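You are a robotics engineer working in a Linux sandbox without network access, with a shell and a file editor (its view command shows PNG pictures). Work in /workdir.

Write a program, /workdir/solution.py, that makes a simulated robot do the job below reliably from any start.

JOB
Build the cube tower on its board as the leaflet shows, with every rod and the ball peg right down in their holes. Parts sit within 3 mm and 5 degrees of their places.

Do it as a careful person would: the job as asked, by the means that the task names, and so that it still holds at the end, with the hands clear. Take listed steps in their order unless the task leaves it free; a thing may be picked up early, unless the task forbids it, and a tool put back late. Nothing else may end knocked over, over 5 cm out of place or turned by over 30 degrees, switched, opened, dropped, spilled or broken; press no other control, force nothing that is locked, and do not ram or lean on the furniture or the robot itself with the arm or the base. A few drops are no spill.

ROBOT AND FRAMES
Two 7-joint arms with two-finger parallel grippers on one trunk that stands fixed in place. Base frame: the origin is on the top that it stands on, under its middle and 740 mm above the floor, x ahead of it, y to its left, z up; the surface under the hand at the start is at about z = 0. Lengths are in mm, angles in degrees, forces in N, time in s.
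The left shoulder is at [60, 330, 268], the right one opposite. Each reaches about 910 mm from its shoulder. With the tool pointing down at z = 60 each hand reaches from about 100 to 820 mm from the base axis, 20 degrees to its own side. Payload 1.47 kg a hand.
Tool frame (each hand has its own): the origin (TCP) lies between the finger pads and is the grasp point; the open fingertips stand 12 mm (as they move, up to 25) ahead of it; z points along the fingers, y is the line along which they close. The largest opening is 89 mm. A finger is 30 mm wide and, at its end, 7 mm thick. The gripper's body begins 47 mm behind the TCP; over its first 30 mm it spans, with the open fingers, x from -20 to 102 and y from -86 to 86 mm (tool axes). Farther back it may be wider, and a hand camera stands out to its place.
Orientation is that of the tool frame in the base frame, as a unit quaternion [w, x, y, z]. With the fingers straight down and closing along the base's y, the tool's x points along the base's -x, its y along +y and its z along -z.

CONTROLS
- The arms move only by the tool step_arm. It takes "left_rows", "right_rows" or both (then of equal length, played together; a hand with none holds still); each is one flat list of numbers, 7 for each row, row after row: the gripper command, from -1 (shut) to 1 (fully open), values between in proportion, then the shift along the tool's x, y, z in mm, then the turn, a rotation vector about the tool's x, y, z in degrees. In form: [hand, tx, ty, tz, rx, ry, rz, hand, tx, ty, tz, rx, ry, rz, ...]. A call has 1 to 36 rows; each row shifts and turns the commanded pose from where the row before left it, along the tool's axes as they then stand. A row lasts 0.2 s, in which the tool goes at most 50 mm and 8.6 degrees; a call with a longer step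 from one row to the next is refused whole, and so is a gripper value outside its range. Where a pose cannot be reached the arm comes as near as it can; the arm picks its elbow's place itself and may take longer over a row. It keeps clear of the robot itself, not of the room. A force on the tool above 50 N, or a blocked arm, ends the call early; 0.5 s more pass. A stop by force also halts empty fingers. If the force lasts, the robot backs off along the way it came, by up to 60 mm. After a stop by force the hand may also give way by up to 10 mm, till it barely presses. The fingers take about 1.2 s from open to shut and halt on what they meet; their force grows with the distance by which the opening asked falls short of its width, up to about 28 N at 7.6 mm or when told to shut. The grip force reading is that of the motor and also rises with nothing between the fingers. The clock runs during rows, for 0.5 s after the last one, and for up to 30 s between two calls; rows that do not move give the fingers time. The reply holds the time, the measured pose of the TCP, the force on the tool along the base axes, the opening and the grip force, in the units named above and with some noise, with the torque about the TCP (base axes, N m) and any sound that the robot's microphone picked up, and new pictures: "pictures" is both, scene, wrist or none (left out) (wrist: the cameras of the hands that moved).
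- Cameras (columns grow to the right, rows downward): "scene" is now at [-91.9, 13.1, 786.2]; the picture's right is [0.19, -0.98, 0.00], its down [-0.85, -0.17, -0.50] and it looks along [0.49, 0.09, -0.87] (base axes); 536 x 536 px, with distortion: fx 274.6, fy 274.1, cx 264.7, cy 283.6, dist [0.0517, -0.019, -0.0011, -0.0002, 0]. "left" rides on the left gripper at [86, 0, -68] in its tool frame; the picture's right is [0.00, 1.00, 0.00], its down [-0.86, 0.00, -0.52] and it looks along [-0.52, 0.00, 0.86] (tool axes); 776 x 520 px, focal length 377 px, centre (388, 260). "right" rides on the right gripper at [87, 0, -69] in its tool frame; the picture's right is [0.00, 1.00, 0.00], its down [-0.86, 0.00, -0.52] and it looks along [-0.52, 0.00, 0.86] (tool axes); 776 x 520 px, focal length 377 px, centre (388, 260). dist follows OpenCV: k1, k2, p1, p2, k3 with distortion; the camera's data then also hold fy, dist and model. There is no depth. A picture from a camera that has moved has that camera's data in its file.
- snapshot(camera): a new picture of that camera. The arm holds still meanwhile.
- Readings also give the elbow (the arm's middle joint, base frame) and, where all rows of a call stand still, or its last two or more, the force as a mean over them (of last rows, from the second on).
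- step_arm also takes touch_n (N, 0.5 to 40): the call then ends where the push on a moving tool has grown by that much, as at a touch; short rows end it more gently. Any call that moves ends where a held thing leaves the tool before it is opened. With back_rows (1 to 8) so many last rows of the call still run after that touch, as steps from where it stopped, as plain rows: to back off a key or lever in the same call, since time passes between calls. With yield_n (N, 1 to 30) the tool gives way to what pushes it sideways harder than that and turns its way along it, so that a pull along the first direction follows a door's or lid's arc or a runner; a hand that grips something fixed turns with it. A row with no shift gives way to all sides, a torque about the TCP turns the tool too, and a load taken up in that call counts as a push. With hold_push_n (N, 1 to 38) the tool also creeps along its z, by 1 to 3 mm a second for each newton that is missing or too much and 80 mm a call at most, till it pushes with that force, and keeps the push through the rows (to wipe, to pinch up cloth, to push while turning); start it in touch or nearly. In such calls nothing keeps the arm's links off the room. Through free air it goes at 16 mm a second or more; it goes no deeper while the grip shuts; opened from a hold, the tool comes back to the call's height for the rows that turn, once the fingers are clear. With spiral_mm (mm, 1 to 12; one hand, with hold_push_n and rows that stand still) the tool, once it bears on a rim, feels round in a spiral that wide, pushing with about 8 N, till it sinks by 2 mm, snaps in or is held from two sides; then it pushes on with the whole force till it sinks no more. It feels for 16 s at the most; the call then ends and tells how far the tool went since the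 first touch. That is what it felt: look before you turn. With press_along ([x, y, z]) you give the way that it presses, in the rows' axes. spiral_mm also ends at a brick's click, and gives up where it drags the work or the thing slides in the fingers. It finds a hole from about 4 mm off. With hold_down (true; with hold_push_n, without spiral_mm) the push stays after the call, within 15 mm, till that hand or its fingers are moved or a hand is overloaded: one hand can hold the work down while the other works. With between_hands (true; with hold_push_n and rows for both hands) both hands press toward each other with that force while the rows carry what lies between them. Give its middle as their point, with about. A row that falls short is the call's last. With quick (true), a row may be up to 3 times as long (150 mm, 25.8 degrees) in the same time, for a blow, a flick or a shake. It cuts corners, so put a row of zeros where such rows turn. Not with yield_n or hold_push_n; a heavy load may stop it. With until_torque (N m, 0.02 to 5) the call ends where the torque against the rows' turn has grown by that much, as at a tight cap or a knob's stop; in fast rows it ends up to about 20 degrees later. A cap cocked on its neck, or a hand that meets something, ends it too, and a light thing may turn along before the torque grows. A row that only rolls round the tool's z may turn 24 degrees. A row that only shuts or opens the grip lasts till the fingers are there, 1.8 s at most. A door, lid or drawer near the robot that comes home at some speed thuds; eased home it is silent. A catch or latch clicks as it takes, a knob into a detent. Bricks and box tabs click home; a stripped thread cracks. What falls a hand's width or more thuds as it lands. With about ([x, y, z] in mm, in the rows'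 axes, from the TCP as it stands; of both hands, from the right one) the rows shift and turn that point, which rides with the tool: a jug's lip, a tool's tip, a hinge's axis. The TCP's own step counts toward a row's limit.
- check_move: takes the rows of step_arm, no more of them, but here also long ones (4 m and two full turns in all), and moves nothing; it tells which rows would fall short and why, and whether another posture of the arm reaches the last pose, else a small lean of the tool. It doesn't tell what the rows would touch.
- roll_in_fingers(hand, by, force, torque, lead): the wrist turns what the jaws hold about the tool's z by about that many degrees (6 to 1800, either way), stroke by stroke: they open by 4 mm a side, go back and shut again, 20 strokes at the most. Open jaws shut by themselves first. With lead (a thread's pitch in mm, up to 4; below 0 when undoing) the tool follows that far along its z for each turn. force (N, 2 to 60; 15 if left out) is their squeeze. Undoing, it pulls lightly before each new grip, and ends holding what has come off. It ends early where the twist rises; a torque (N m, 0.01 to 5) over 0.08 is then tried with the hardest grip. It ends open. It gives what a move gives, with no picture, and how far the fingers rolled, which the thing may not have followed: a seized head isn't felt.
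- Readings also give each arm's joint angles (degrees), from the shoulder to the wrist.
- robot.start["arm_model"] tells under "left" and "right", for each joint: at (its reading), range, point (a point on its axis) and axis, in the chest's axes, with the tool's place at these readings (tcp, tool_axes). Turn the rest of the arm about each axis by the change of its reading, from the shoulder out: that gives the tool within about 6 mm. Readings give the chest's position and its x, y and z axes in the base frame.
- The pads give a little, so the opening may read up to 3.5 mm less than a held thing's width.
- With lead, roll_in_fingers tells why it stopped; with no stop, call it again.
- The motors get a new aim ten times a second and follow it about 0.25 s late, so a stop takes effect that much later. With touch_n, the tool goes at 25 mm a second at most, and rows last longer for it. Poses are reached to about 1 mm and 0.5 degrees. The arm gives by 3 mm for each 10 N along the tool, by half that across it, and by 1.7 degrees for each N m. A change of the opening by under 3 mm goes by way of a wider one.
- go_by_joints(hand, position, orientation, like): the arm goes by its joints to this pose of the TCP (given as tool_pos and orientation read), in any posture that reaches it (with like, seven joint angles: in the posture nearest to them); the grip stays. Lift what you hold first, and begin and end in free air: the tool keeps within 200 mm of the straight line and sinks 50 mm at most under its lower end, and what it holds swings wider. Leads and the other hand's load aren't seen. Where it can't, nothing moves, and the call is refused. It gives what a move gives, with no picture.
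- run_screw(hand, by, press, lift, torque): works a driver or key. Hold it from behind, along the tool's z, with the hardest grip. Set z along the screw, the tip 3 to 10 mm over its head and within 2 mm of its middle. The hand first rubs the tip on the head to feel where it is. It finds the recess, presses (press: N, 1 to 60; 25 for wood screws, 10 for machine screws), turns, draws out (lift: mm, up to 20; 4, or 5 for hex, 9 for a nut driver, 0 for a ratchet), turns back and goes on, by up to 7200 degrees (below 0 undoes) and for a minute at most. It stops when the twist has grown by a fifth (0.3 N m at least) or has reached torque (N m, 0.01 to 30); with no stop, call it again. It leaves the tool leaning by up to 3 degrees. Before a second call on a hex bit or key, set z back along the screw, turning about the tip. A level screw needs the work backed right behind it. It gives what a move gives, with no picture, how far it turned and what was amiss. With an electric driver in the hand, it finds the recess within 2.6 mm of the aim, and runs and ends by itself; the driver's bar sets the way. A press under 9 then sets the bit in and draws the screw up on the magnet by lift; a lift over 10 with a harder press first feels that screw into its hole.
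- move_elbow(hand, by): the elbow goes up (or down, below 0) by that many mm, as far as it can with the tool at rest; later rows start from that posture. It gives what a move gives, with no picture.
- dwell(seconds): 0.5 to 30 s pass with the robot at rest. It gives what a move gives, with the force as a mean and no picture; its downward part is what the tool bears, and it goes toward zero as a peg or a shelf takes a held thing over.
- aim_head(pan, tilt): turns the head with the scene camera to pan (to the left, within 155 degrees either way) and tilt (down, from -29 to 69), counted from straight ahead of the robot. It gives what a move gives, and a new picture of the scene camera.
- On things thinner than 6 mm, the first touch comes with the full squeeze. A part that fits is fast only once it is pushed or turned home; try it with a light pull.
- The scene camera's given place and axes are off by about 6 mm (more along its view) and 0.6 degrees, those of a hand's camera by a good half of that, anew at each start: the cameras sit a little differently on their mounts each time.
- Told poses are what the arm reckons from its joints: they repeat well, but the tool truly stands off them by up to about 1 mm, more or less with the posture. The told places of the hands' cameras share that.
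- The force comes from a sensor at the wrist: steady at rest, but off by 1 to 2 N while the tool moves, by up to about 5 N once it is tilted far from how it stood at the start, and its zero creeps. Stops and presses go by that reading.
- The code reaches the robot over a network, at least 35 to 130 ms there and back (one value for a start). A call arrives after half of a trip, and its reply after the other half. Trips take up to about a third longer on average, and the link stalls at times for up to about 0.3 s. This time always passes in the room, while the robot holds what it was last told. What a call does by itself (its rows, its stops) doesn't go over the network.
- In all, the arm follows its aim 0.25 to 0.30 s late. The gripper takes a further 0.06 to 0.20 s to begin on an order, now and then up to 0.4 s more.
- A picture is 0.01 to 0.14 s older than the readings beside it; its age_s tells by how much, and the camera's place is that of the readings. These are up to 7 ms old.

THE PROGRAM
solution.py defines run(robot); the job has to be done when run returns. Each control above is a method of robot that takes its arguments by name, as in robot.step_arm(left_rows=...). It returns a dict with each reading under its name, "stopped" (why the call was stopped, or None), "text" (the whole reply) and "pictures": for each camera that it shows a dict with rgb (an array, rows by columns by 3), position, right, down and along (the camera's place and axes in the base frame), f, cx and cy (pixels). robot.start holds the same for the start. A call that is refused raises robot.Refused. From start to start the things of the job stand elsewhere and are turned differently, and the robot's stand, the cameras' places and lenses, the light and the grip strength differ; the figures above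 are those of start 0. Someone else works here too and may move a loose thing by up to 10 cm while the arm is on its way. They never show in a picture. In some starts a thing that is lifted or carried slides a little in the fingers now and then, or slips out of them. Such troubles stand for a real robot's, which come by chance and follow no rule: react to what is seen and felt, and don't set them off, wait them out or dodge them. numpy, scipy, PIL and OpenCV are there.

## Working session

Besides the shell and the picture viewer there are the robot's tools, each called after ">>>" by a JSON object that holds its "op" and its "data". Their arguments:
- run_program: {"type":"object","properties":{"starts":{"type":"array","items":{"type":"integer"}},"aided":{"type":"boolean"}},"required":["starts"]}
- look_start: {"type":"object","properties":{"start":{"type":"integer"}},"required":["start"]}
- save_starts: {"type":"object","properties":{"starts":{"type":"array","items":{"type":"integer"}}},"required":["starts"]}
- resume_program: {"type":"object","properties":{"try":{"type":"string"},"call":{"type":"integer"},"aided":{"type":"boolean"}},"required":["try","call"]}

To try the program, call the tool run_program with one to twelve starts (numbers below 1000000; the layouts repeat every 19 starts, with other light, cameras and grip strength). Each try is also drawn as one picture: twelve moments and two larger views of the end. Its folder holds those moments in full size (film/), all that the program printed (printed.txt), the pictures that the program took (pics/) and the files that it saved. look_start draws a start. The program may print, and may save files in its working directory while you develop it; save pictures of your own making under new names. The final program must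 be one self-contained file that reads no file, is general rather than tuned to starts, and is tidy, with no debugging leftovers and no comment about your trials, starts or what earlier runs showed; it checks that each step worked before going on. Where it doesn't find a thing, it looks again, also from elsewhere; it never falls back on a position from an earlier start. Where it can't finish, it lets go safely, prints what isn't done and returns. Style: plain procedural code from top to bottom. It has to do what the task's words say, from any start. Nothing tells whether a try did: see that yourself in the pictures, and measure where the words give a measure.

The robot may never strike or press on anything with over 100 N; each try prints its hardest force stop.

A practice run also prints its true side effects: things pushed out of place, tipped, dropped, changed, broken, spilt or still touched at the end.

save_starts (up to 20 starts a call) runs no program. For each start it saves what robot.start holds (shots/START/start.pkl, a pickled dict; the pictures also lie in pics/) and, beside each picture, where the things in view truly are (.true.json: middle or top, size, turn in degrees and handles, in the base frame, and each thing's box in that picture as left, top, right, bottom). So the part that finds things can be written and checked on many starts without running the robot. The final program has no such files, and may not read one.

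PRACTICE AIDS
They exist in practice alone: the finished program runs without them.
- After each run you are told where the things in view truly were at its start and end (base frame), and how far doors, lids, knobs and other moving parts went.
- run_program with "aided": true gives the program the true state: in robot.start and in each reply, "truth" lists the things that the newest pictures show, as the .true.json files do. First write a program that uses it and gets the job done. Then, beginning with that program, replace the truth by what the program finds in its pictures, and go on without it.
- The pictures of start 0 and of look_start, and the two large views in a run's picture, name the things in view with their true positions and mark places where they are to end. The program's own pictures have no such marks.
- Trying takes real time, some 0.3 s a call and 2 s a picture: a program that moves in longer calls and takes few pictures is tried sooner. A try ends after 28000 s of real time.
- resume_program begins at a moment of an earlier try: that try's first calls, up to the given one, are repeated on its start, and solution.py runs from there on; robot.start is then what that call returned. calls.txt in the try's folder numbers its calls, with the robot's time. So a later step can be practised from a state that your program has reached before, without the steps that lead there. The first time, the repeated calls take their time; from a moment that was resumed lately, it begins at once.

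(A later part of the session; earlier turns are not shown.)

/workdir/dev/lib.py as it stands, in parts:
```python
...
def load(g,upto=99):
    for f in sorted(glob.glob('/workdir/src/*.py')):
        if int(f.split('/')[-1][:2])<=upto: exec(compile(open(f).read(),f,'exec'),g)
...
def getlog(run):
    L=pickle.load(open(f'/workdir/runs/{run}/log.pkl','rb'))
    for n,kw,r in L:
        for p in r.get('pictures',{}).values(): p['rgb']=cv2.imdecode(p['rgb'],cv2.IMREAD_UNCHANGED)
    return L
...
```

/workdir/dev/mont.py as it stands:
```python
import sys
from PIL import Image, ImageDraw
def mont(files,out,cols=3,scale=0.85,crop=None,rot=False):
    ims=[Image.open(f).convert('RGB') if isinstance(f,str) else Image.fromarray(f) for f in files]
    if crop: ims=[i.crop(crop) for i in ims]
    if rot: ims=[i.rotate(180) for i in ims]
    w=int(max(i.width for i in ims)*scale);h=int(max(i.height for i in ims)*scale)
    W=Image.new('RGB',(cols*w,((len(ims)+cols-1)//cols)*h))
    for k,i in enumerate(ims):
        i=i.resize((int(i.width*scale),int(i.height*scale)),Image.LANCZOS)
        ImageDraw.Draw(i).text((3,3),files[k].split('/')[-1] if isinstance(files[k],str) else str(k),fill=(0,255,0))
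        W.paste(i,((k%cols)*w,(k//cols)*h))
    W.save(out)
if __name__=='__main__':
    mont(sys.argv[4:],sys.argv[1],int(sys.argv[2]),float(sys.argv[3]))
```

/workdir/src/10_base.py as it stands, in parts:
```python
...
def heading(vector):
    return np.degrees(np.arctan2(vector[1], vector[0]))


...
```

```bash
cd /workdir; cat src/57_things.py src/60_start.py src/70_grasp.py
```

```text
# ---------------------------------------------------------------- finding the loose things

ON_TABLE = [5, 5, 0.7, 0.01, 0.01, 6]  # how far a thing that rests on the table may be off


def lacking(job, kind):
    held = [arm.load for arm in job.arm.values() if arm.load is not None]
    return KIT[kind] - sum(item.kind == kind for item in job.things + job.built + held)


def loose(job, kind):
    return [item for item in job.things if item.kind == kind]


def forget(job, item):
    """Drops a thing, and the rods that stood in it, from what is known."""
    job.things = [other for other in job.things
                  if other is not item and getattr(other, "rack", None) is not item]


def mask_leaflet(job, view):
    """Takes the leaflet, whose drawings have the parts' colours, out of a view."""
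    for leaflet in loose(job, "leaflet"):
        sheet = patch(LEAFLET_WIDTH / 2, LEAFLET_HEIGHT / 2, 0, spacing=20)
        sheet = apply(leaflet.T @ SHEET, sheet + (0, LEAFLET_HEIGHT / 2, 0))
        ahead = sheet[(sheet - view.T[:3, 3]) @ view.T[:3, 2] > 40]
        if len(ahead) > 2:
            cover(view.clear, project(view, ahead), 0)
    return view


def screens(job, item):
    """What may hide a thing: the things near it, what the hands hold, the arms' feet, the mast."""
    blocks = [block(pose(arm.shoulder * (1, 1, 0)), (0, 0, 260), 48) for arm in job.arm.values()]
    blocks.append(block(pose(), (0, 0, 260), 48))
    held = [thing(arm.load.kind, tool_pose(job, hand) @ arm.load.T)
            for hand, arm in job.arm.items() if arm.load is not None]
    for other in job.things + job.built + held:
        if other is not item and other.kind != "leaflet" and distance(other.T, item.T) < 260 \
                and other.T[2, 3] > item.T[2, 3] - (45 if item.kind in ("rod", "peg") else 3):
            blocks += blocks_of(other)
    return blocks


def overlap(first, second):
    """Whether two things would be in each other."""
    points = balls_of(first.kind)[:1 if first.kind == "peg" else None, :3]
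    if first.kind == "rack":
        points = patch(RACK_HALF[0] - 10, RACK_HALF[1] - 10, 0, spacing=15)
    return gaps(apply(first.T, points)[None], 0, blocks_of(second)).min() < -0.5


def best_fit(job, item, views, reach):
    """A thing refined in the views that show it best: near, whole and from above."""
    def worth(view):
        ray = view.T[:3, 3] - item.T[:3, 3]
        points = apply(item.T, outline(item.kind, apply(inverse(item.T), view.T[:3, 3]))[0][::5])
        return sample(view.clear, project(view, points)).mean() ** 3 * ray[2] ** 2 / (ray @ ray) ** 1.5

    spread = [5, 5, 1, 0.01, 0.01, 0.01] if item.kind == "peg" else ON_TABLE
    fits = [refine(item, [view], spread, reach, screens(job, item))
            for view in sorted(views, key=worth)[-2:]]
    return max(fits, key=lambda fit: fit.support * min(fit.share + 0.2, 1))


def guesses(job, kind, views, area):
    """Rough poses at which the pictures have the colours of such a thing."""
    if kind == "rack":
        layers = [("wood", patch(63, 37, 20, spacing=3), 1),
                  ("wood", patch(80, 54, 10, hollow=9, spacing=3), -0.7)]
        found = peaks(match(views, area, 3, np.arange(0, 180, 6), layers), 0.35, 40, 10)
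        return [shifted(T, UP * RACK_HALF[2]) for _, T in found]
    if kind == "peg":
        found = peaks(match(views, area, 2, [0], [("yellow", 7 * ring(10) + 32 * UP, 1)]), 0.3, 25, 4)
        racks = [(rack, hole) for rack in loose(job, "rack") for hole in RACK_HOLES]
        homes = [rack.T @ pose(hole + UP * (PEG_REACH - RACK_DEPTH)) for rack, hole in racks]
        return [next((home for home in homes if distance(home, shifted(T, UP * 38)) < 12),
                     shifted(T, UP * PEG_REACH)) for _, T in found]
    places = np.outer(CUBES[kind], (1, 0, 0))
    layers = [(kind, copies(patch(12, 12, height, hollow=3), places), 0.5) for height in (2, 27)]
    layers.append((kind, copies(patch(21, 21, 14, hollow=3), places), -0.4))
    yaws = np.arange(0, 90, 10) if kind == "cube" else np.arange(0, 180, 4)
    return [shifted(T, UP * CUBE_HALF) for _, T in peaks(match(views, area, 2.5, yaws, layers), 0.42, 20, 10)]


def find(job, kind, views, area):
    """Adds the things of this kind that the views show in an area and that are not yet known."""
    def is_new(item):
        return not any(overlap(item, other) for other in job.things + job.built)

    hopes = [thing(kind, T) for T in guesses(job, kind, views, area)]
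    fits = [best_fit(job, item, views, 6) for item in hopes if is_new(item)]
    find.debug = [(f.T[:3, 3].round(1), round(heading(f.T[:3, 0]), 1), round(f.support, 2), round(f.share, 2)) for f in fits]
    for fit in sorted(fits, key=lambda fit: -fit.support):
        if fit.support > 0.55 and fit.share > 0.6 and is_new(fit) and lacking(job, kind):
            job.things.append(fit)


def rod_shows(job, rod, view):
    """Whether a rod stands in its rack's hole; None where the view cannot tell."""
    mouth, top = (apply(rod.T, 2.5 * ring(8) + UP * height) for height in (-13, ROD_HALF))
    both, eye = np.vstack([mouth, top]), view.T[:3, 3]
    above_rack = [item for item in screens(job, rod) if item[0] is not rod.rack.T]
    if sample(view.clear, project(view, both)).min() < 1 or unit(eye - top[0])[2] < 0.7 \
            or hidden(both + UP, eye, above_rack).any():
        return None
    wood = sample(view.rgb, project(view, apply(rod.T, 14 * ring(16) - 12 * UP)))
    votes = (np.median(sample(view.rgb, project(view, mouth))[:, 1]) > 0.4 * np.median(wood[:, 1]),
             sample(looks(view, "wood"), project(view, top)).mean() < 0.4,
             refine(rod, [view], [0.5, 0.5, 0.5, 1, 1, 0.01], 2, screens(job, rod)).support > 0.38)
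    return sum(votes) >= 2


def count_rods(job, rack, views):
    """Brings the rods of a rack up to date with its pose and with what the views show."""
    for index, hole in enumerate(RACK_HOLES):
        known = [rod for rod in loose(job, "rod") if rod.rack is rack and rod.hole == index]
        rod = known[0] if known else thing("rod", None, rack=rack, hole=index)
        rod.T = rack.T @ pose(hole + UP * (ROD_HALF - RACK_DEPTH))
        if any(distance(peg.T, rod.T) < 15 for peg in loose(job, "peg")):
            forget(job, rod)
            continue
        if known or lacking(job, "rod"):
            nearest = sorted(views, key=lambda view: distance(view.T, rod.T))
            answers = (rod_shows(job, rod, view) for view in nearest)
            there = next((answer for answer in answers if answer is not None), None)
            if there and not known:
                job.things.append(rod)
            elif there is not None and not there:
                forget(job, rod)


def take_stock(job, views, area):
    """Looks for all that is lacking in these views."""
    for kind in ("rack", "red", "brown", "cube", "peg"):
        if lacking(job, kind):
            find(job, kind, views, area)
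    for rack in loose(job, "rack"):
        count_rods(job, rack, views)


def update(job, view, point):
    """Checks the things round point against a close view, and finds again those that have moved."""
    for item in list(job.things):
        if item.kind in KIT and item.kind != "rod" and np.linalg.norm(item.T[:2, 3] - point[:2]) < 170:
            fit = best_fit(job, item, [view], 4)
            if fit.share > 0.35 and fit.support > 0.55:
                item.T, item.view = fit.T, view
            elif fit.share > 0.6 and fit.support < 0.4:
                forget(job, item)
    take_stock(job, [view], around(point, 220))


# ---------------------------------------------------------------- getting to know the table

def look(job, hand, goals):
    """A picture from the first of these tool poses that the hand can get to: none, or one."""
    take_turn(job, hand)
    return [mask_leaflet(job, hand_view(job, hand))] if go_to_any(job, hand, goals) else []


def bearing(job, hand, point):
    """The yaw at which the wrist is in the middle of its range, with the hand over point."""
    return heading(np.asarray(point) - job.arm[hand].shoulder)


def look_down(job, hand, point, reach=380.0, turn=0.0):
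    """A picture of the table round this point, from above."""
    ahead = bearing(job, hand, point) + turn
    return look(job, hand, [viewpoint(job, hand, point, reach, ahead + by, lean)
                            for lean in (-6, 6) for by in (0, 50, -50, 100, -100)])


def locate_board(job):
    """Finds the board roughly with the scene camera, turning the head if need be."""
    for pan in (None, 0, 25, -25):
        reply = job.reading if pan is None else job.robot.aim_head(pan=pan, tilt=58)
        view = new_view(reply["pictures"]["scene"])
        job.board = find_board(view)
        if job.board is not None:
            return view
    raise Trouble("the board is not to be seen")


def locate_wall(job):
    """Looks for the wall while the left arm is over the board, where it does not hide it."""
    for pan in (None, 30, 55):
        reply = (job.robot.snapshot(camera="scene") if pan is None
                 else job.robot.aim_head(pan=pan, tilt=50))
        wall = find_wall([new_view(reply["pictures"]["scene"])])
        if wall is not None:
            job.wall = wall - 10
            return


def learn_camera(job, hand):
    """Measures the board, and how the hand's camera sits, in pictures from several sides."""
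    middle, views = job.board.T[:3, 3], []
    ahead = bearing(job, hand, middle)
    for more in (0, 40):
        for turn, height, back in ((-100, 190, 0), (0, 110, 0), (100, 190, 0), (0, 220, 50)):
            views += look(job, hand, [
                pointing_down(middle + UP * (height + more + up), ahead + turn * share) @ pose((-back, 0, 0))
                for up in (0, 60) for share in (1, 0.6)])
        board, fix = calibrate(job.board, views)
        if board is not None:
            job.arm[hand].camera_fix, job.board.T = fix, board.T
            return
    raise Trouble("the %s camera does not make out the board's holes" % hand)


def locate_leaflet(job, hand):
    views = []
    for aside in (0, 150, -150):
        point = job.board.T[:3, 3] + (300, aside, 60)
        views += look(job, hand, [viewpoint(job, hand, point, 440, 180 + by * SIDE[hand], lean)
                                  for lean in (20, 10) for by in (10, 30, 50)])
        leaflet = find_leaflet(views, job.board)
        if leaflet is not None:
            job.things.append(leaflet)
            job.unseen = job.unseen[:1]
            return


def table_area(job):
    x, y = job.board.T[:2, 3]
    return max(x - 380, 10), x + 440, y - 590, y + 590


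def survey(job, hand, turn=0.0, reach=380.0):
    """Pictures of this hand's side of the table."""
    x, y = job.board.T[:2, 3]
    views = []
    for ahead, aside in ((-120, 150), (-120, 400), (130, 400), (130, 150)):
        views += look_down(job, hand, (x + ahead, y + SIDE[hand] * aside, 0), reach, turn)
    return views


def all_found(job):
    return not any(lacking(job, kind) for kind in KIT)


def search(job, point=None):
    """Looks for what is lacking: round point first, then all over, from more and more sides."""
    if point is not None:
        hand = job.busy
        for reach, turn in ((300, 0), (330, 90), (330, -90)):
            if not all_found(job):
                take_stock(job, look_down(job, hand, point * (1, 1, 0), reach, turn), around(point, 300))
    for reach, turn in ((380, 0), (330, 70), (330, -70)):
        for hand in sorted(HANDS, key=lambda hand: hand != job.busy):
            if not all_found(job):
                take_stock(job, survey(job, hand, turn, reach), table_area(job))


def learn_table(job):
    view = locate_board(job)
    centres, radii, _ = robot_balls(job.arm["left"], joints(job, "left")[None], 89.0)
    job.wall = max((find_wall([view]) or 465) - 10, (centres[0, :, 1] + radii).max() + 11)
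    x, y = job.board.T[:2, 3]
    job.things.append(job.board)
    job.unseen = [block(pose(), (3000, 3000, 60)), block(pose((x + 350, y, 0)), (150, 400, 135)),
                  block(pose((x + 400, y, 0)), (125, 400, 265))]
    learn_camera(job, "left")
    locate_wall(job)
    locate_leaflet(job, "left")
    views = survey(job, "left")
    job.wall = (find_wall(views) or job.wall + 6) - 6
    learn_camera(job, "right")
    take_stock(job, views + survey(job, "right"), table_area(job))
    search(job)
    job.unseen = job.unseen[1:]


# ---------------------------------------------------------------- choosing a grasp

LEANS = (0, -12, 12, -24, 24, -36, -48)
FINGER_LEVEL = {"rod": -3.0, "peg": -12.0, "cube": -10.0, "red": -10.0, "brown": -10.0}
TURNS = {"rod": 18, "peg": 18, "cube": 4, "red": 2, "brown": 2}  # in how many ways it looks alike


def grip_on(kind, lean):
    """The tool's pose in a part's frame, with the fingers' lowest corner at FINGER_LEVEL."""
    rise = 10 * np.cos(np.radians(lean)) + 15 * abs(np.sin(np.radians(lean)))
    return pointing_down(UP * (FINGER_LEVEL[kind] + rise), 0, lean) @ pose((0, 0, -15))


def alike(kind, T):
    return [T @ pose(turn=UP * yaw) for yaw in np.arange(TURNS[kind]) * 360 / TURNS[kind]]


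def best_station(job, hand, kind, places, grip, blocks):
    """Of these poses of a part, the one at which a hand with this grip has most room.

    The hand has to get there from above and back. Gives the cost, the part's pose, the
    opening of the fingers and the posture at HOVER above it; or None.
    """
    options = []
    for place, play in product(places, (16, 8)):
        tool, opening = place @ grip, WIDTH[kind] + play
        column = np.array([shifted(tool, UP * height) for height in (0, 6, 14, 25, 38, HOVER)])
        room = hand_gaps(column, opening, blocks).min(0)
        if room.min() >= 0:
            twist = abs((heading(np.cross(tool[:3, 1], -UP)) - bearing(job, hand, tool[:3, 3]) + 180) % 360 - 180)
            cost = 4 * max(0, 6 - room[2:].min()) + (16 - play) + 0.03 * twist
            options.append((cost, place, opening))
    best = None
    for cost, place, opening in sorted(options, key=lambda option: option[0]):
        if best is not None and cost > best.cost - 4:
            break
        poses = [shifted(place @ grip, UP * height) for height in (HOVER, HOVER / 2, 0)]
        posture, effort = best_posture(job, hand, poses, opening, blocks)
        if posture is not None and (best is None or cost + effort < best.cost):
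            best = SimpleNamespace(cost=cost + effort, place=place, opening=opening, posture=posture)
    return best


def plan_grasp(job, item, slot, hands=HANDS):
    """The hand and grip with which a part is best taken up and put in its slot, or None."""
    best = None
    hands = sorted(hands, key=lambda hand: np.linalg.norm(job.arm[hand].shoulder - item.T[:3, 3]))
    for lean, hand in product(LEANS, hands):
        cost = 0.6 * abs(lean) + 8 * hands.index(hand)
        if best is not None and cost > best.cost - 4:
            continue
        grip, blocks = grip_on(item.kind, lean), obstacles(job, hand, item, other_arm=job.busy == hand)
        own = [(T, half, rounding, -3.0) for T, half, rounding, _ in blocks_of(item)]
        take = best_station(job, hand, item.kind, alike(item.kind, item.T), grip, blocks + own)
        if take is None or best is not None and cost + take.cost > best.cost:
            continue
        put = best_station(job, hand, item.kind, alike(item.kind, slot.T), grip, blocks)
        if put is not None and (best is None or cost + take.cost + put.cost < best.cost):
            best = SimpleNamespace(cost=cost + take.cost + put.cost, hand=hand, lean=lean, grip=grip,
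                                   take=take, put=put, item=item)
    return best


def choose_part(job, slot):
    """A grasp on a part for this slot; those near the tower go first, while it is still low."""
    def order(item):
        return getattr(item, "failures", 0), np.linalg.norm(item.T[:2, 3] - job.board.T[:2, 3])

    plans = []
    for item in sorted(loose(job, slot.kind), key=order):
        plan = plan_grasp(job, item, slot)
        if plan is not None:
            if plan.cost < 45:
                return plan
            plans.append(plan)
    return min(plans, key=lambda plan: (order(plan.item)[0], plan.cost), default=None)


def slots_of(job):
    """The leaflet's places, in order, each with its kind of part and its pose."""
    foot = shifted(job.board.T, -UP * BOARD_HALF[2])
    return [thing(kind, foot @ pose((x, y, height), (0, 0, direction)))
            for kind, places, height, direction in STEPS for x, y in places]
```

```bash
cd /workdir; cat src/80_build.py dev/lib.py dev/rec.py dev/dbg.py dev/build.py; ls runs/007_start30 runs/007_start30/film
```

```text
# ---------------------------------------------------------------- taking up and putting in

def known(job, item):
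    return any(other is item for other in job.things)


def nearest_alike(kind, T, like):
    """Of the poses in which a part at T looks the same, the one that is turned least from like."""
    if kind not in CUBES:
        return shifted(like, T[:3, 3] - like[:3, 3])
    return min(alike(kind, T), key=lambda other: np.linalg.norm(turn_between(other, like)))


def take(job, plan):
    """Takes a part up, after a close look at it and at what lies round it."""
    hand, item, arm = plan.hand, plan.item, job.arm[plan.hand]
    set_grip(job, hand, plan.take.opening)
    travel(job, hand, shifted(plan.take.place @ plan.grip, UP * HOVER), plan.take.posture)
    update(job, mask_leaflet(job, hand_view(job, hand)), item.T[:3, 3])
    if not known(job, item):
        raise Trouble("the %s is no longer where it was" % NAMES[item.kind])
    place = nearest_alike(item.kind, item.T, plan.take.place)
    goal = place @ plan.grip
    column = np.array([shifted(goal, UP * height) for height in (0, 12, 25, HOVER)])
    if distance(place, plan.take.place) > 12 \
            or hand_gaps(column, arm.opening, obstacles(job, hand, item)).min() < -1.2:
        raise Trouble("things round the %s have moved" % NAMES[item.kind])
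    glide(job, hand, shifted(goal, UP * (HOVER - 5)))
    if glide(job, hand, goal, pace=5, touch_n=6):
        raise Trouble("the fingers met something on their way to the %s" % NAMES[item.kind])
    set_grip(job, hand, 0.0)
    if not -3.5 < opening_now(job, hand) - WIDTH[item.kind] < 1.5:
        set_grip(job, hand, plan.take.opening)
        raise Trouble("the fingers did not close on the %s" % NAMES[item.kind])
    slack = apply(inverse(tool_pose(job, hand)), place[:3, 3]) - inverse(plan.grip)[:3, 3]
    arm.load = thing(item.kind, shifted(inverse(plan.grip), slack * (1, 0, 1)))
    forget(job, item)
    DEBUG(job, hand, "shut")
    glide(job, hand, shifted(goal, UP * 16), pace=6)
    glide(job, hand, shifted(goal, UP * HOVER), pace=15)


def check_load(job, hand, view):
    """Measures how the held part sits in the fingers, in case it has slid."""
    load = job.arm[hand].load
    fit = refine(thing(load.kind, view.tool @ load.T), [view], [2, 0.3, 2, 0.7, 3, 0.5], 4)
    moved = inverse(view.tool @ load.T) @ fit.T
    print("   load", moved[:3, 3].round(1), turn_between(np.eye(4), moved).round(1), round(fit.support, 2), round(fit.share, 2))
    if fit.support > 0.5 and load.kind in CUBES:
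        load.T = inverse(view.tool) @ fit.T


def holes_of(item):
    """Where the upper holes of the board, a link or the cube are."""
    if item.kind == "board":
        return apply(item.T, BOARD_HOLES)
    return apply(item.T, [(x, 0, CUBE_HALF) for x in CUBES[item.kind]])


def seat_of(job, place, kind, view):
    """The pose at which a part fits the tower as it stands in this view."""
    ends = [-50, 50] if kind in ("red", "brown") else [0]
    wanted, found = apply(place, np.outer(ends, (1, 0, 0))), []
    carriers = [job.board] + [item for item in job.built if item.kind in CUBES]
    for point in wanted:
        def off(item):
            return np.linalg.norm(holes_of(item)[:, :2] - point[:2], axis=1)

        carrier = [item for item in carriers if off(item).min() < 12][-1]
        fit = refine(carrier, [view], [1.5, 1.5, 0.7, 0.4, 0.4, 0.7], 3, screens(job, carrier))
        hole = holes_of(fit if fit.support > 0.55 else carrier)[off(carrier).argmin()]
        print("   seat", (hole - point)[:2].round(1), (fit.T[:3, 3] - carrier.T[:3, 3]).round(1), round(fit.support, 2), round(fit.share, 2))
        found.append(hole)
    turn = heading(found[-1] - found[0]) - heading(wanted[-1] - wanted[0]) if len(ends) > 1 else 0
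    return shifted(place @ pose(turn=UP * turn), (np.mean(found, 0) - place[:3, 3]) * (1, 1, 0))


def feel_for_hole(job, hand):
    """Presses lightly and feels round in a spiral till the part sinks."""
    arm = job.arm[hand]
    job.reading = job.robot.step_arm(
        **{hand + "_rows": [-1.0, 0, 0, 0, 0, 0, 0] * 3}, hold_push_n=8, spiral_mm=4,
        press_along=(-arm.aim[2, :3]).tolist())
    arm.aim = tool_pose(job, hand)
    print("   spiral", job.reading["stopped"])
    if opening_now(job, hand) < WIDTH[arm.load.kind] - 5:
        raise Trouble("the %s slipped out of the fingers" % NAMES[arm.load.kind])


def press_home(job, hand):
    """Pushes down by small steps till the part bears."""
    free = job.reading[hand + "_force"][2]
    for _ in range(4):
        glide(job, hand, shifted(job.arm[hand].aim, -1.3 * UP))
        if job.reading[hand + "_force"][2] - free > 6:
            return


def put_in(job, hand, slot):
    """Puts the held part into its slot and lets go; gives the pose at which it is left."""
    arm, kind = job.arm[hand], slot.kind
    put = best_station(job, hand, kind, alike(kind, slot.T), inverse(arm.load.T), obstacles(job, hand))
    if put is None:
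        raise Trouble("no room to put the %s in as it is held" % NAMES[kind])
    travel(job, hand, shifted(put.place @ inverse(arm.load.T), UP * 26), put.posture)

    def height():
        return (tool_pose(job, hand) @ arm.load.T)[2, 3] - slot.T[2, 3]

    for _ in range(3):
        view = hand_view(job, hand)
        check_load(job, hand, view)
        place = seat_of(job, put.place, kind, view)
        goal = place @ inverse(arm.load.T)
        glide(job, hand, shifted(goal, UP * 19))
        glide(job, hand, shifted(goal, -UP * 5), pace=3, touch_n=5)
        print("   touch at %.1f" % height(), job.reading[hand + "_force"])
        if height() > 4.5:
            feel_for_hole(job, hand)
        if height() < 4.5:
            press_home(job, hand)
            print("   pressed at %.1f" % height(), job.reading[hand + "_force"])
            arm.load = None
            set_grip(job, hand, put.opening)
            glide(job, hand, shifted(arm.aim, UP * HOVER), pace=12)
            return place
        glide(job, hand, shifted(arm.aim, UP * (26 - height())), pace=6)
    raise Trouble("the %s does not go into its place" % NAMES[kind])


def confirm(job, hand, slot, place):
    """Looks at the part that was just put in, and counts it as built if it sits right."""
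    item = thing(slot.kind, place)
    spread = [1.5, 1.5, 2, 1.5, 1.5, 1.5] if slot.kind in CUBES else [0.5, 0.5, 2, 1, 1, 0.01]
    fit = refine(item, [hand_view(job, hand)], spread, 3, screens(job, item))
    print("   built", (fit.T[:3, 3] - slot.T[:3, 3]).round(1), turn_between(place, fit.T).round(1), round(fit.support, 2), round(fit.share, 2))
    job.built.append(fit if fit.support > 0.5 and slot.kind in CUBES else item)


def back_off(job):
    """After a trouble: notes a part that is gone from the fingers, and lifts the hand clear."""
    hand = job.busy
    arm, where = job.arm[hand], tool_pose(job, hand)[:3, 3]
    if arm.load is not None and opening_now(job, hand) < WIDTH[arm.load.kind] - 5:
        arm.load = None
    if hand_gaps(arm.aim[None], arm.opening, obstacles(job, hand), arm.load).min() < 15:
        glide(job, hand, shifted(arm.aim, UP * HOVER), pace=10)
    if not all_found(job):
        if arm.load is None:
            set_grip(job, hand, 89.0)
        search(job, where)


def fill(job, slot):
    """Fills one slot of the tower, trying again after each trouble."""
    for _ in range(6):
        plan = None
        try:
            if job.arm[job.busy].load is None:
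                plan = choose_part(job, slot)
                if plan is not None and plan.hand != job.busy:
                    take_turn(job, plan.hand)
                    plan = plan_grasp(job, plan.item, slot, [plan.hand])
                if plan is None:
                    raise Trouble("no %s within reach" % NAMES[slot.kind])
                print(slot.kind, plan.hand, plan.lean, plan.item.T[:3, 3].round(1), job.reading["t"])
                take(job, plan)
            confirm(job, job.busy, slot, put_in(job, job.busy, slot))
            return
        except Trouble as trouble:
            print("Trying again:", trouble)
            if plan is not None:
                plan.item.failures = getattr(plan.item, "failures", 0) + 1
            back_off(job)
    raise Trouble("a %s could not be put in" % NAMES[slot.kind])


def run(robot):
    job = SimpleNamespace(robot=robot, reading=robot.start, things=[], built=[], unseen=[], busy=None,
                          board=None, arm={hand: new_arm(robot.start, hand) for hand in HANDS})
    try:
        learn_table(job)
        for slot in slots_of(job):
            fill(job, slot)
    except Trouble as trouble:
        print("Not finished:", trouble)
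    park(job, job.busy)
import glob,pickle,json,sys,numpy as np,cv2
sys.path.insert(0,'/workdir/dev')
from mont import mont
def source(upto=99):
    return ''.join(open(f).read() for f in sorted(glob.glob('/workdir/src/*.py')) if int(f.split('/')[-1][:2])<=upto)
def load(g,upto=99):
    for f in sorted(glob.glob('/workdir/src/*.py')):
        if int(f.split('/')[-1][:2])<=upto: exec(compile(open(f).read(),f,'exec'),g)
def shot(i): return pickle.load(open(f'/workdir/shots/{i}/start.pkl','rb'))
def truth(i):
    return json.load(open(f'/workdir/shots/{i}/pics/000_scene.true.json'))['things']
def getlog(run):
    L=pickle.load(open(f'/workdir/runs/{run}/log.pkl','rb'))
    for n,kw,r in L:
        for p in r.get('pictures',{}).values(): p['rgb']=cv2.imdecode(p['rgb'],cv2.IMREAD_UNCHANGED)
    return L
def getviews(run): return pickle.load(open(f'/workdir/runs/{run}/views.pkl','rb'))
import os
def surveys(): return sorted([d for d in os.listdir('/workdir/runs') if os.path.exists(f'/workdir/runs/{d}/views.pkl') and d!='005_start1'],key=lambda d:int(d.split('start')[1])%19)
def startno(run): return int(run.split('start')[1])
def draw(g,view,items,scale=1,col=(0,255,0)):
    im=view.raw['rgb'].copy();im[view.clear<0.5]=im[view.clear<0.5]*0.6+np.array([0,0,80])
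    im=cv2.resize(im,None,fx=scale,fy=scale,interpolation=cv2.INTER_CUBIC)
    for it in items:
        if it.kind=='leaflet': continue
        P=g['apply'](it.T,g['outline'](it.kind,g['apply'](g['inverse'](it.T),view.T[:3,3]))[0])
        P=P[~g['hidden'](P,view.T[:3,3],g['blocks_of'](it),-1.6)]
        for p in (g['project'](view,P)+.5)*scale-.5:
            if abs(p).max()<5000: cv2.circle(im,tuple(np.int32(p*4)),3,col,-1,shift=2)
    return im
def alltruth(run):
    i=startno(run)%19;out=[]
    for f in glob.glob(f'/workdir/shots/{i}/pics/*.true.json'):
        for t in json.load(open(f))['things']:
            if not any(t['name']==o['name'] and t['centre']==o['centre'] for o in out): out.append(t)
    return out
KN={'rod rack':'rack','red three-cube link':'red','brown two-cube link':'brown','brown cube':'cube','yellow ball peg':'peg','silver rod':'rod'}

# ======== dev recorder
import pickle as _pickle, time as _time, traceback as _tb
class _Rec:
    def __init__(s,robot):
        s.job=None;s._r=robot;s.start=robot.start;s.Refused=robot.Refused;s.log=[('start',{},s._slim(robot.start))]
    def _slim(s,r):
        d=dict(r)
        if 'pictures' in d:
            d['pictures']={k:{**p,'rgb':cv2.imencode('.png',p['rgb'])[1]} for k,p in d['pictures'].items()}
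        return d
    def _state(s):
        j=s.job
        return dict(things=[(i.kind,i.T.copy()) for i in j.things],built=[(i.kind,i.T.copy()) for i in j.built],wall=getattr(j,'wall',None),
                    fix={h:a.camera_fix for h,a in j.arm.items()},load={h:a.load and (a.load.kind,a.load.T.copy()) for h,a in j.arm.items()})
    def __getattr__(s,name):
        f=getattr(s._r,name)
        def call(**kw):
            try: r=f(**kw)
            except s.Refused as e:
                s.log.append((name,kw,{'refused':str(e)}));raise
            s.log.append((name,kw,s._slim(r)));s.log[-1][2]['where']=[fr.name for fr in _tb.extract_stack()[:-1]]
            if s.job is not None: s.log[-1][2]['job']=s._state()
            return r
        return call
_run=run
_learn=learn_table
def learn_table(job):
    job.robot.job=job;_learn(job)
def run(robot):
    rec=_Rec(robot);t=_time.time()
    try: _run(rec)
    finally:
        _pickle.dump(rec.log,open('log.pkl','wb'))
        print('real %.0f s, cpu %.0f s, calls %d'%(_time.time()-t,_time.process_time(),len(rec.log)))
def DEBUG(job,hand,tag):
    job.robot.snapshot(camera=hand)
import sys
from lib import source
s=source()
for f in sys.argv[1:]: s+='\n'+open('/workdir/dev/'+f).read()
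compile(s,'s','exec')
open('/workdir/solution.py','w').write(s.rstrip('\n')+'\n')
runs/007_start30:
calls.txt
film
film.png
log.pkl
pics
printed.txt
solution.py

runs/007_start30/film:
00_0s.png
01_23s.png
02_46s.png
03_87s.png
04_113s.png
05_144s.png
06_183s.png
07_240s.png
08_303s.png
09_419s.png
10_518s.png
11_617s.png
```

View /workdir/runs/007_start30/film.png

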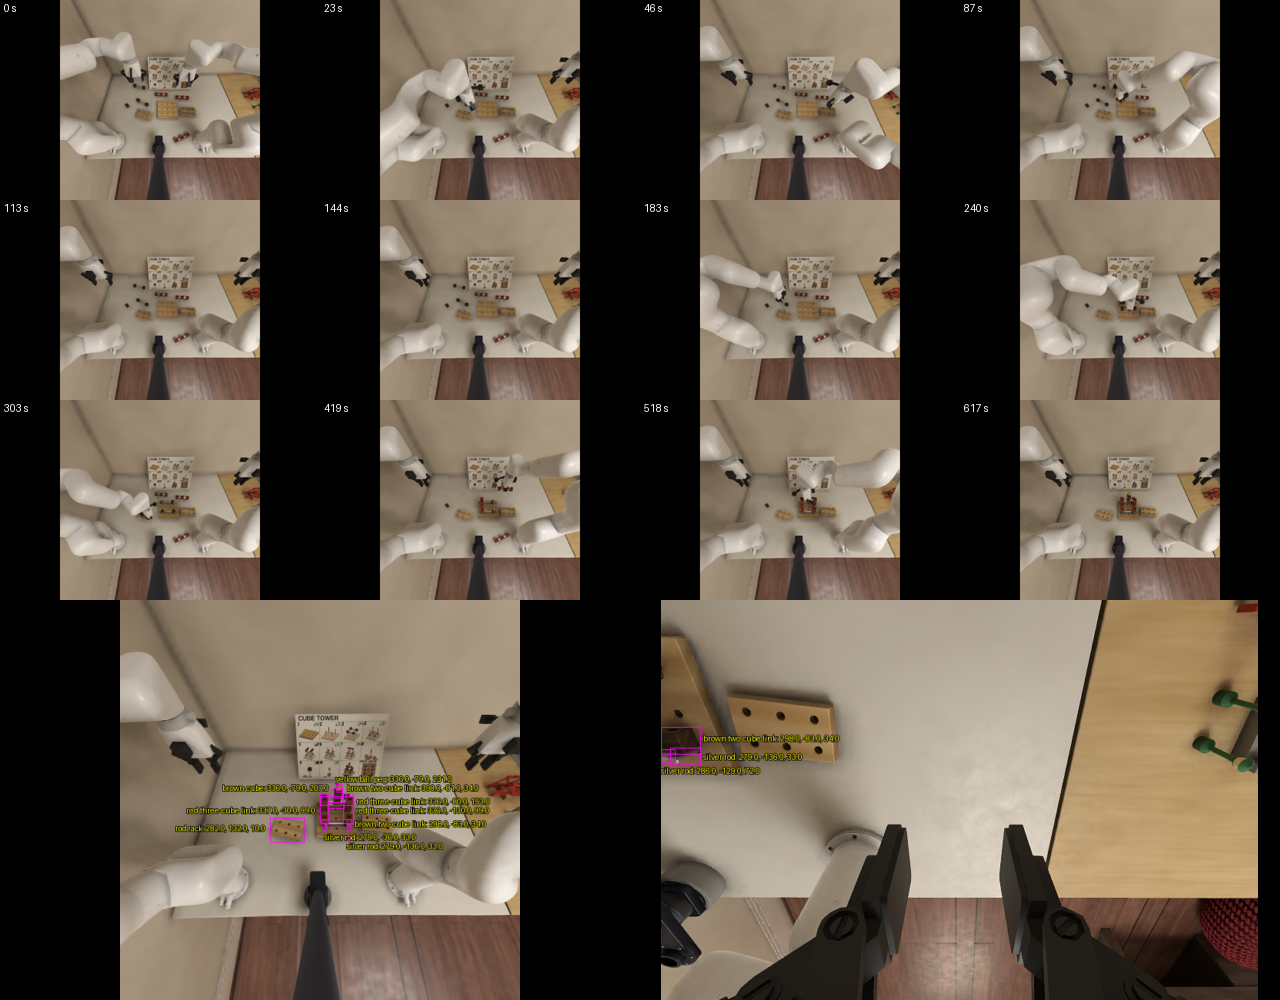

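```bash
cd /workdir/dev; cat > t_30.py <<'E'
from lib import *
load(globals())
L=getlog('007_start30')
last=None
for i,(n,kw,r) in enumerate(L):
    if 'truth' in r:
        tt=r['truth']
        tt=tt['things'] if isinstance(tt,dict) else tt
        for t in tt:
            if 'board' in t['name']:
                c=(t['centre'],t.get('turn'))
                if c!=last: print(i,n,r['t'],r.get('where',[''])[-4:],t['name'],c)
                last=c
print(L[5][2].keys())
print([t for t in tt][:3])
for i,(n,kw,r) in enumerate(L):
    if 'job' in r and i%40==0:
        print(i,[(k,T[:3,3].round(1),round(heading(T[:3,0]),2)) for k,T in r['job']['things'] if k=='board'])
E
python3 t_30.py
```

```text
dict_keys(['stopped', 'text', 'taken', 'truth', 'pictures', 'where', 'job'])
[{'name': 'silver rod', 'centre': [336.0, -79.0, 180.0], 'size': [10.0, 10.0, 48.0], 'yaw': -138.0, 'tilt': 0, 'foot_top_z': [156.0, 204.0]}, {'name': 'silver rod', 'centre': [286.0, -129.0, 72.0], 'size': [10.0, 10.0, 48.0], 'yaw': -127.0, 'tilt': 0, 'foot_top_z': [48.0, 96.0]}, {'name': 'silver rod', 'centre': [386.0, -129.0, 72.0], 'size': [10.0, 10.0, 48.0], 'yaw': -128.0, 'tilt': 0, 'foot_top_z': [48.0, 96.0]}]
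40 [('board', array([335.4, -79.9,  10. ]), np.float64(-0.26))]
80 [('board', array([335.4, -79.9,  10. ]), np.float64(-0.26))]
120 [('board', array([335.4, -79.9,  10. ]), np.float64(-0.26))]
160 [('board', array([335.4, -79.9,  10. ]), np.float64(-0.26))]
200 [('board', array([335.4, -79.9,  10. ]), np.float64(-0.26))]
240 [('board', array([335.4, -79.9,  10. ]), np.float64(-0.26))]
280 [('board', array([335.4, -79.9,  10. ]), np.float64(-0.26))]
320 [('board', array([335.4, -79.9,  10. ]), np.float64(-0.26))]
360 [('board', array([335.4, -79.9,  10. ]), np.float64(-0.26))]
400 [('board', array([335.4, -79.9,  10. ]), np.float64(-0.26))]
```

```bash
cd /workdir/dev; cat > t_30.py <<'E'
from lib import *
load(globals())
L=getlog('007_start30')
last=None
names=set()
for i,(n,kw,r) in enumerate(L):
    if 'truth' in r and 60<i<190:
        tt=r['truth']
        names|={t['name'] for t in tt}
        c=sorted((t['name'][:6],t['centre'],t['tilt']) for t in tt if abs(t['centre'][0]-335)<75 and abs(t['centre'][1]+80)<75)
        if c!=last and c: print(i,n,r.get('t'),r.get('where',[''])[-3:],c)
        last=c
print(names)
E
python3 t_30.py; sed -n 108,130p ../runs/007_start30/calls.txt | cut -c1-200
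```

```text
61 step_arm 94.0 ['fill', 'take', 'glide'] [('silver', [385.0, -30.0, 33.0], 0)]
66 go_by_joints 101.0 ['put_in', 'travel', 'swing'] [('silver', [385.0, -130.0, 60.0], 0), ('silver', [385.0, -30.0, 33.0], 0)]
68 step_arm 102.1 ['fill', 'put_in', 'glide'] [('silver', [385.0, -131.0, 53.0], 0), ('silver', [385.0, -30.0, 33.0], 0)]
69 step_arm 104.5 ['fill', 'put_in', 'glide'] [('silver', [385.0, -130.0, 33.0], 0), ('silver', [385.0, -30.0, 33.0], 0)]
71 step_arm 106.5 ['put_in', 'press_home', 'glide'] [('silver', [385.0, -30.0, 33.0], 0), ('silver', [386.0, -130.0, 33.0], 0)]
73 step_arm 109.3 ['put_in', 'set_grip', 'glide'] [('silver', [385.0, -130.0, 33.0], 0), ('silver', [385.0, -30.0, 33.0], 0)]
86 go_by_joints 128.7 ['put_in', 'travel', 'swing'] [('silver', [287.0, -29.0, 60.0], 0), ('silver', [385.0, -130.0, 33.0], 0), ('silver', [385.0, -30.0, 33.0], 0)]
88 step_arm 130.6 ['fill', 'put_in', 'glide'] [('silver', [286.0, -30.0, 53.0], 0), ('silver', [385.0, -130.0, 33.0], 0), ('silver', [385.0, -30.0, 33.0], 0)]
89 step_arm 132.4 ['fill', 'put_in', 'glide'] [('silver', [286.0, -30.0, 42.0], 0), ('silver', [385.0, -130.0, 33.0], 0), ('silver', [385.0, -30.0, 33.0], 0)]
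90 step_arm 135.4 ['fill', 'put_in', 'feel_for_hole'] [('silver', [285.0, -30.0, 33.0], 1), ('silver', [385.0, -130.0, 33.0], 0), ('silver', [385.0, -30.0, 33.0], 0)]
91 step_arm 136.4 ['put_in', 'press_home', 'glide'] [('silver', [286.0, -30.0, 33.0], 1), ('silver', [385.0, -130.0, 33.0], 0), ('silver', [385.0, -30.0, 33.0], 0)]
94 step_arm 140.3 ['put_in', 'set_grip', 'glide'] [('silver', [285.0, -30.0, 33.0], 0), ('silver', [385.0, -130.0, 33.0], 0), ('silver', [385.0, -30.0, 33.0], 0)]
106 go_by_joints 158.0 ['put_in', 'travel', 'swing'] [('silver', [285.0, -129.0, 60.0], 0), ('silver', [285.0, -30.0, 33.0], 0), ('silver', [385.0, -130.0, 33.0], 0), ('silver', [385.0, -30.0, 33.0], 0)]
108 step_arm 159.2 ['fill', 'put_in', 'glide'] [('silver', [285.0, -130.0, 54.0], 0), ('silver', [285.0, -30.0, 33.0], 0), ('silver', [385.0, -130.0, 33.0], 0), ('silver', [385.0, -30.0, 33.0], 0)]
109 step_arm 160.9 ['fill', 'put_in', 'glide'] [('silver', [285.0, -130.0, 42.0], 0), ('silver', [285.0, -30.0, 33.0], 0), ('silver', [385.0, -130.0, 33.0], 0), ('silver', [385.0, -30.0, 33.0], 0)]
110 step_arm 172.3 ['fill', 'put_in', 'feel_for_hole'] [('silver', [279.0, -136.0, 33.0], 1), ('silver', [279.0, -36.0, 33.0], 0), ('silver', [379.0, -136.0, 33.0], 0), ('silver', [379.0, -36.0, 33.0], 0)]
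113 step_arm 176.2 ['put_in', 'set_grip', 'glide'] [('silver', [279.0, -136.0, 33.0], 0), ('silver', [279.0, -36.0, 33.0], 0), ('silver', [379.0, -136.0, 33.0], 0), ('silver', [379.0, -36.0, 33.0], 0)]
126 go_by_joints 195.9 ['put_in', 'travel', 'swing'] [('brown ', [385.0, -81.0, 87.0], 0), ('silver', [279.0, -136.0, 33.0], 0), ('silver', [279.0, -36.0, 33.0], 0), ('silver', [379.0, -136.0, 33.0], 0), ('silver', [379.0, -36.0, 33.0], 0)]
127 snapshot None ['fill', 'put_in', 'hand_view'] [('brown ', [385.0, -81.0, 86.0], 0), ('silver', [279.0, -136.0, 33.0], 0), ('silver', [279.0, -36.0, 33.0], 0), ('silver', [379.0, -136.0, 33.0], 0), ('silver', [379.0, -36.0, 33.0], 0)]
128 step_arm 197.1 ['fill', 'put_in', 'glide'] [('brown ', [386.0, -80.0, 80.0], 0), ('silver', [279.0, -136.0, 33.0], 0), ('silver', [279.0, -36.0, 33.0], 0), ('silver', [379.0, -136.0, 33.0], 0), ('silver', [379.0, -36.0, 33.0], 0)]
129 step_arm 198.9 ['fill', 'put_in', 'glide'] [('brown ', [386.0, -81.0, 71.0], 2), ('silver', [279.0, -136.0, 33.0], 0), ('silver', [279.0, -36.0, 33.0], 0), ('silver', [379.0, -136.0, 33.0], 0), ('silver', [379.0, -36.0, 33.0], 2)]
130 step_arm 214.8 ['fill', 'put_in', 'feel_for_hole'] [('brown ', [389.0, -79.0, 66.0], 31), ('silver', [279.0, -136.0, 33.0], 0), ('silver', [279.0, -36.0, 33.0], 0), ('silver', [377.0, -134.0, 33.0], 8), ('silver', [377.0, -34.0, 33.0], 8)]
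131 step_arm 215.8 ['put_in', 'press_home', 'glide'] [('brown ', [390.0, -79.0, 66.0], 31), ('silver', [279.0, -136.0, 33.0], 0), ('silver', [279.0, -36.0, 33.0], 0), ('silver', [377.0, -134.0, 33.0], 7), ('silver', [377.0, -34.0, 33.0], 8)]
132 step_arm 216.8 ['put_in', 'press_home', 'glide'] [('brown ', [390.0, -79.0, 66.0], 31), ('silver', [279.0, -136.0, 33.0], 0), ('silver', [279.0, -36.0, 33.0], 0), ('silver', [377.0, -135.0, 33.0], 7), ('silver', [377.0, -35.0, 33.0], 7)]
133 step_arm 217.8 ['put_in', 'press_home', 'glide'] [('brown ', [390.0, -79.0, 66.0], 31), ('silver', [279.0, -136.0, 33.0], 0), ('silver', [279.0, -36.0, 33.0], 0), ('silver', [377.0, -134.0, 33.0], 8), ('silver', [377.0, -35.0, 33.0], 7)]
134 step_arm 218.8 ['put_in', 'press_home', 'glide'] [('brown ', [390.0, -79.0, 65.0], 38), ('silver', [279.0, -136.0, 33.0], 0), ('silver', [279.0, -36.0, 33.0], 0), ('silver', [377.0, -134.0, 33.0], 8), ('silver', [377.0, -35.0, 33.0], 8)]
135 step_arm 220.6 ['put_in', 'set_grip', 'glide'] [('brown ', [398.0, -81.0, 34.0], 90), ('silver', [279.0, -136.0, 33.0], 0), ('silver', [279.0, -36.0, 33.0], 0), ('silver', [378.0, -35.0, 33.0], 6), ('silver', [379.0, -136.0, 33.0], 1)]
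148 go_by_joints 239.9 ['put_in', 'travel', 'swing'] [('brown ', [286.0, -80.0, 112.0], 0), ('brown ', [398.0, -81.0, 34.0], 90), ('silver', [279.0, -136.0, 33.0], 0), ('silver', [279.0, -36.0, 33.0], 0), ('silver', [378.0, -35.0, 33.0], 6), ('silver', [379.0, -136.0, 33.0], 1)]
149 step_arm 240.9 ['put_in', 'travel', 'glide'] [('brown ', [286.0, -79.0, 86.0], 0), ('brown ', [398.0, -81.0, 34.0], 90), ('silver', [279.0, -136.0, 33.0], 0), ('silver', [279.0, -36.0, 33.0], 0), ('silver', [378.0, -35.0, 33.0], 6), ('silver', [379.0, -136.0, 33.0], 1)]
151 step_arm 242.1 ['fill', 'put_in', 'glide'] [('brown ', [286.0, -80.0, 80.0], 0), ('brown ', [398.0, -81.0, 34.0], 90), ('silver', [279.0, -136.0, 33.0], 0), ('silver', [279.0, -36.0, 33.0], 0), ('silver', [378.0, -35.0, 33.0], 6), ('silver', [379.0, -136.0, 33.0], 1)]
152 step_arm 243.8 ['fill', 'put_in', 'glide'] [('brown ', [287.0, -81.0, 71.0], 1), ('brown ', [398.0, -81.0, 34.0], 90), ('silver', [279.0, -136.0, 33.0], 0), ('silver', [279.0, -36.0, 33.0], 0), ('silver', [378.0, -35.0, 33.0], 5), ('silver', [379.0, -136.0, 33.0], 0)]
153 step_arm 255.2 ['fill', 'put_in', 'feel_for_hole'] [('brown ', [290.0, -84.0, 67.0], 26), ('brown ', [398.0, -81.0, 34.0], 90), ('silver', [279.0, -136.0, 33.0], 1), ('silver', [279.0, -36.0, 33.0], 1), ('silver', [378.0, -35.0, 33.0], 4), ('silver', [379.0, -136.0, 33.0], 0)]
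154 step_arm 256.8 ['fill', 'put_in', 'glide'] [('brown ', [290.0, -84.0, 89.0], 26), ('brown ', [398.0, -81.0, 34.0], 90), ('silver', [279.0, -136.0, 33.0], 0), ('silver', [279.0, -36.0, 33.0], 0), ('silver', [378.0, -35.0, 33.0], 4), ('silver', [379.0, -136.0, 33.0], 0)]
156 step_arm 258.0 ['fill', 'put_in', 'glide'] [('brown ', [286.0, -80.0, 82.0], 26), ('brown ', [398.0, -81.0, 34.0], 90), ('silver', [279.0, -136.0, 33.0], 0), ('silver', [279.0, -36.0, 33.0], 0), ('silver', [378.0, -35.0, 33.0], 4), ('silver', [379.0, -136.0, 33.0], 0)]
157 step_arm 260.1 ['fill', 'put_in', 'glide'] [('brown ', [287.0, -81.0, 68.0], 28), ('brown ', [398.0, -81.0, 34.0], 90), ('silver', [277.0, -135.0, 33.0], 6), ('silver', [277.0, -35.0, 33.0], 7), ('silver', [378.0, -35.0, 33.0], 4), ('silver', [379.0, -136.0, 33.0], 0)]
158 step_arm 264.0 ['fill', 'put_in', 'feel_for_hole'] [('brown ', [290.0, -82.0, 58.0], 67), ('brown ', [398.0, -81.0, 34.0], 90), ('silver', [277.0, -135.0, 33.0], 9), ('silver', [277.0, -35.0, 33.0], 9), ('silver', [378.0, -35.0, 33.0], 4), ('silver', [379.0, -136.0, 33.0], 0)]
159 step_arm 265.0 ['put_in', 'press_home', 'glide'] [('brown ', [290.0, -82.0, 58.0], 67), ('brown ', [398.0, -81.0, 34.0], 90), ('silver', [277.0, -135.0, 33.0], 8), ('silver', [277.0, -35.0, 33.0], 8), ('silver', [378.0, -35.0, 33.0], 4), ('silver', [379.0, -136.0, 33.0], 0)]
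161 step_arm 267.0 ['put_in', 'press_home', 'glide'] [('brown ', [291.0, -83.0, 57.0], 67), ('brown ', [398.0, -81.0, 34.0], 90), ('silver', [277.0, -135.0, 33.0], 7), ('silver', [277.0, -35.0, 33.0], 7), ('silver', [378.0, -35.0, 33.0], 4), ('silver', [379.0, -136.0, 33.0], 0)]
162 step_arm 268.0 ['put_in', 'press_home', 'glide'] [('brown ', [291.0, -83.0, 57.0], 69), ('brown ', [398.0, -81.0, 34.0], 90), ('silver', [277.0, -135.0, 33.0], 7), ('silver', [277.0, -35.0, 33.0], 7), ('silver', [378.0, -35.0, 33.0], 3), ('silver', [379.0, -136.0, 33.0], 0)]
163 step_arm 270.3 ['put_in', 'set_grip', 'glide'] [('brown ', [298.0, -83.0, 34.0], 90), ('brown ', [398.0, -81.0, 34.0], 90), ('silver', [278.0, -135.0, 33.0], 4), ('silver', [279.0, -36.0, 33.0], 0), ('silver', [378.0, -35.0, 33.0], 3), ('silver', [379.0, -136.0, 33.0], 0)]
175 go_by_joints 286.1 ['put_in', 'travel', 'swing'] [('brown ', [298.0, -83.0, 34.0], 90), ('brown ', [398.0, -81.0, 34.0], 90), ('silver', [278.0, -135.0, 33.0], 4), ('silver', [279.0, -36.0, 33.0], 0), ('silver', [378.0, -35.0, 33.0], 3), ('silver', [379.0, -136.0, 33.0], 0), ('silver', [385.0, -29.0, 113.0], 0)]
176 snapshot None ['fill', 'put_in', 'hand_view'] [('brown ', [298.0, -83.0, 34.0], 90), ('brown ', [398.0, -81.0, 34.0], 90), ('silver', [278.0, -135.0, 33.0], 4), ('silver', [279.0, -36.0, 33.0], 0), ('silver', [378.0, -35.0, 33.0], 3), ('silver', [379.0, -136.0, 33.0], 0), ('silver', [386.0, -30.0, 114.0], 0)]
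177 step_arm 287.2 ['fill', 'put_in', 'glide'] [('brown ', [298.0, -83.0, 34.0], 90), ('brown ', [398.0, -81.0, 34.0], 90), ('silver', [278.0, -135.0, 33.0], 4), ('silver', [279.0, -36.0, 33.0], 0), ('silver', [378.0, -35.0, 33.0], 3), ('silver', [379.0, -136.0, 33.0], 0), ('silver', [386.0, -30.0, 107.0], 0)]
178 step_arm 289.6 ['fill', 'put_in', 'glide'] [('brown ', [298.0, -83.0, 34.0], 90), ('brown ', [398.0, -81.0, 34.0], 90), ('silver', [278.0, -135.0, 33.0], 4), ('silver', [279.0, -36.0, 33.0], 0), ('silver', [378.0, -35.0, 33.0], 3), ('silver', [379.0, -136.0, 33.0], 0), ('silver', [386.0, -30.0, 82.0], 0)]
179 step_arm 290.7 ['put_in', 'press_home', 'glide'] [('brown ', [298.0, -83.0, 34.0], 90), ('brown ', [398.0, -81.0, 34.0], 90), ('silver', [278.0, -135.0, 33.0], 4), ('silver', [279.0, -36.0, 33.0], 0), ('silver', [378.0, -35.0, 33.0], 3), ('silver', [379.0, -136.0, 33.0], 0), ('silver', [386.0, -30.0, 81.0], 0)]
180 step_arm 291.7 ['put_in', 'press_home', 'glide'] [('brown ', [298.0, -83.0, 34.0], 90), ('brown ', [398.0, -81.0, 34.0], 90), ('silver', [278.0, -135.0, 33.0], 4), ('silver', [279.0, -36.0, 33.0], 0), ('silver', [378.0, -35.0, 33.0], 3), ('silver', [379.0, -136.0, 33.0], 0), ('silver', [386.0, -30.0, 80.0], 0)]
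181 step_arm 292.7 ['put_in', 'press_home', 'glide'] [('brown ', [298.0, -83.0, 34.0], 90), ('brown ', [398.0, -81.0, 34.0], 90), ('silver', [278.0, -135.0, 33.0], 4), ('silver', [279.0, -36.0, 33.0], 0), ('silver', [378.0, -35.0, 33.0], 3), ('silver', [379.0, -136.0, 33.0], 0), ('silver', [386.0, -30.0, 79.0], 0)]
182 step_arm 293.7 ['put_in', 'press_home', 'glide'] [('brown ', [298.0, -83.0, 34.0], 90), ('brown ', [398.0, -81.0, 34.0], 90), ('silver', [278.0, -135.0, 33.0], 4), ('silver', [279.0, -36.0, 33.0], 0), ('silver', [378.0, -35.0, 33.0], 3), ('silver', [379.0, -136.0, 33.0], 0), ('silver', [386.0, -30.0, 78.0], 0)]
183 step_arm 295.1 ['put_in', 'set_grip', 'glide'] [('brown ', [298.0, -83.0, 34.0], 90), ('brown ', [398.0, -81.0, 34.0], 90), ('silver', [278.0, -135.0, 33.0], 4), ('silver', [279.0, -36.0, 33.0], 0), ('silver', [378.0, -36.0, 33.0], 3), ('silver', [379.0, -136.0, 33.0], 0), ('silver', [386.0, -30.0, 72.0], 0)]
{'red three-cube link', 'brown two-cube link', 'silver rod', 'brown cube'}
108 159.2 s step_arm
109 160.9 s step_arm
110 172.3 s step_arm
111 173.4 s step_arm
112 174.4 s step_arm
113 176.2 s step_arm
114 178.0 s step_arm
115 178.1 s snapshot
116 180.6 s go_by_joints
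117 183.2 s go_by_joints
118 183.3 s snapshot
119 184.4 s step_arm
120 187.0 s step_arm
121 188.6 s step_arm
122 188.7 s snapshot
123 190.1 s step_arm
124 191.5 s step_arm
125 192.7 s step_arm
126 195.9 s go_by_joints
127 196.0 s snapshot
128 197.1 s step_arm
129 198.9 s step_arm
130 214.8 s step_arm
```

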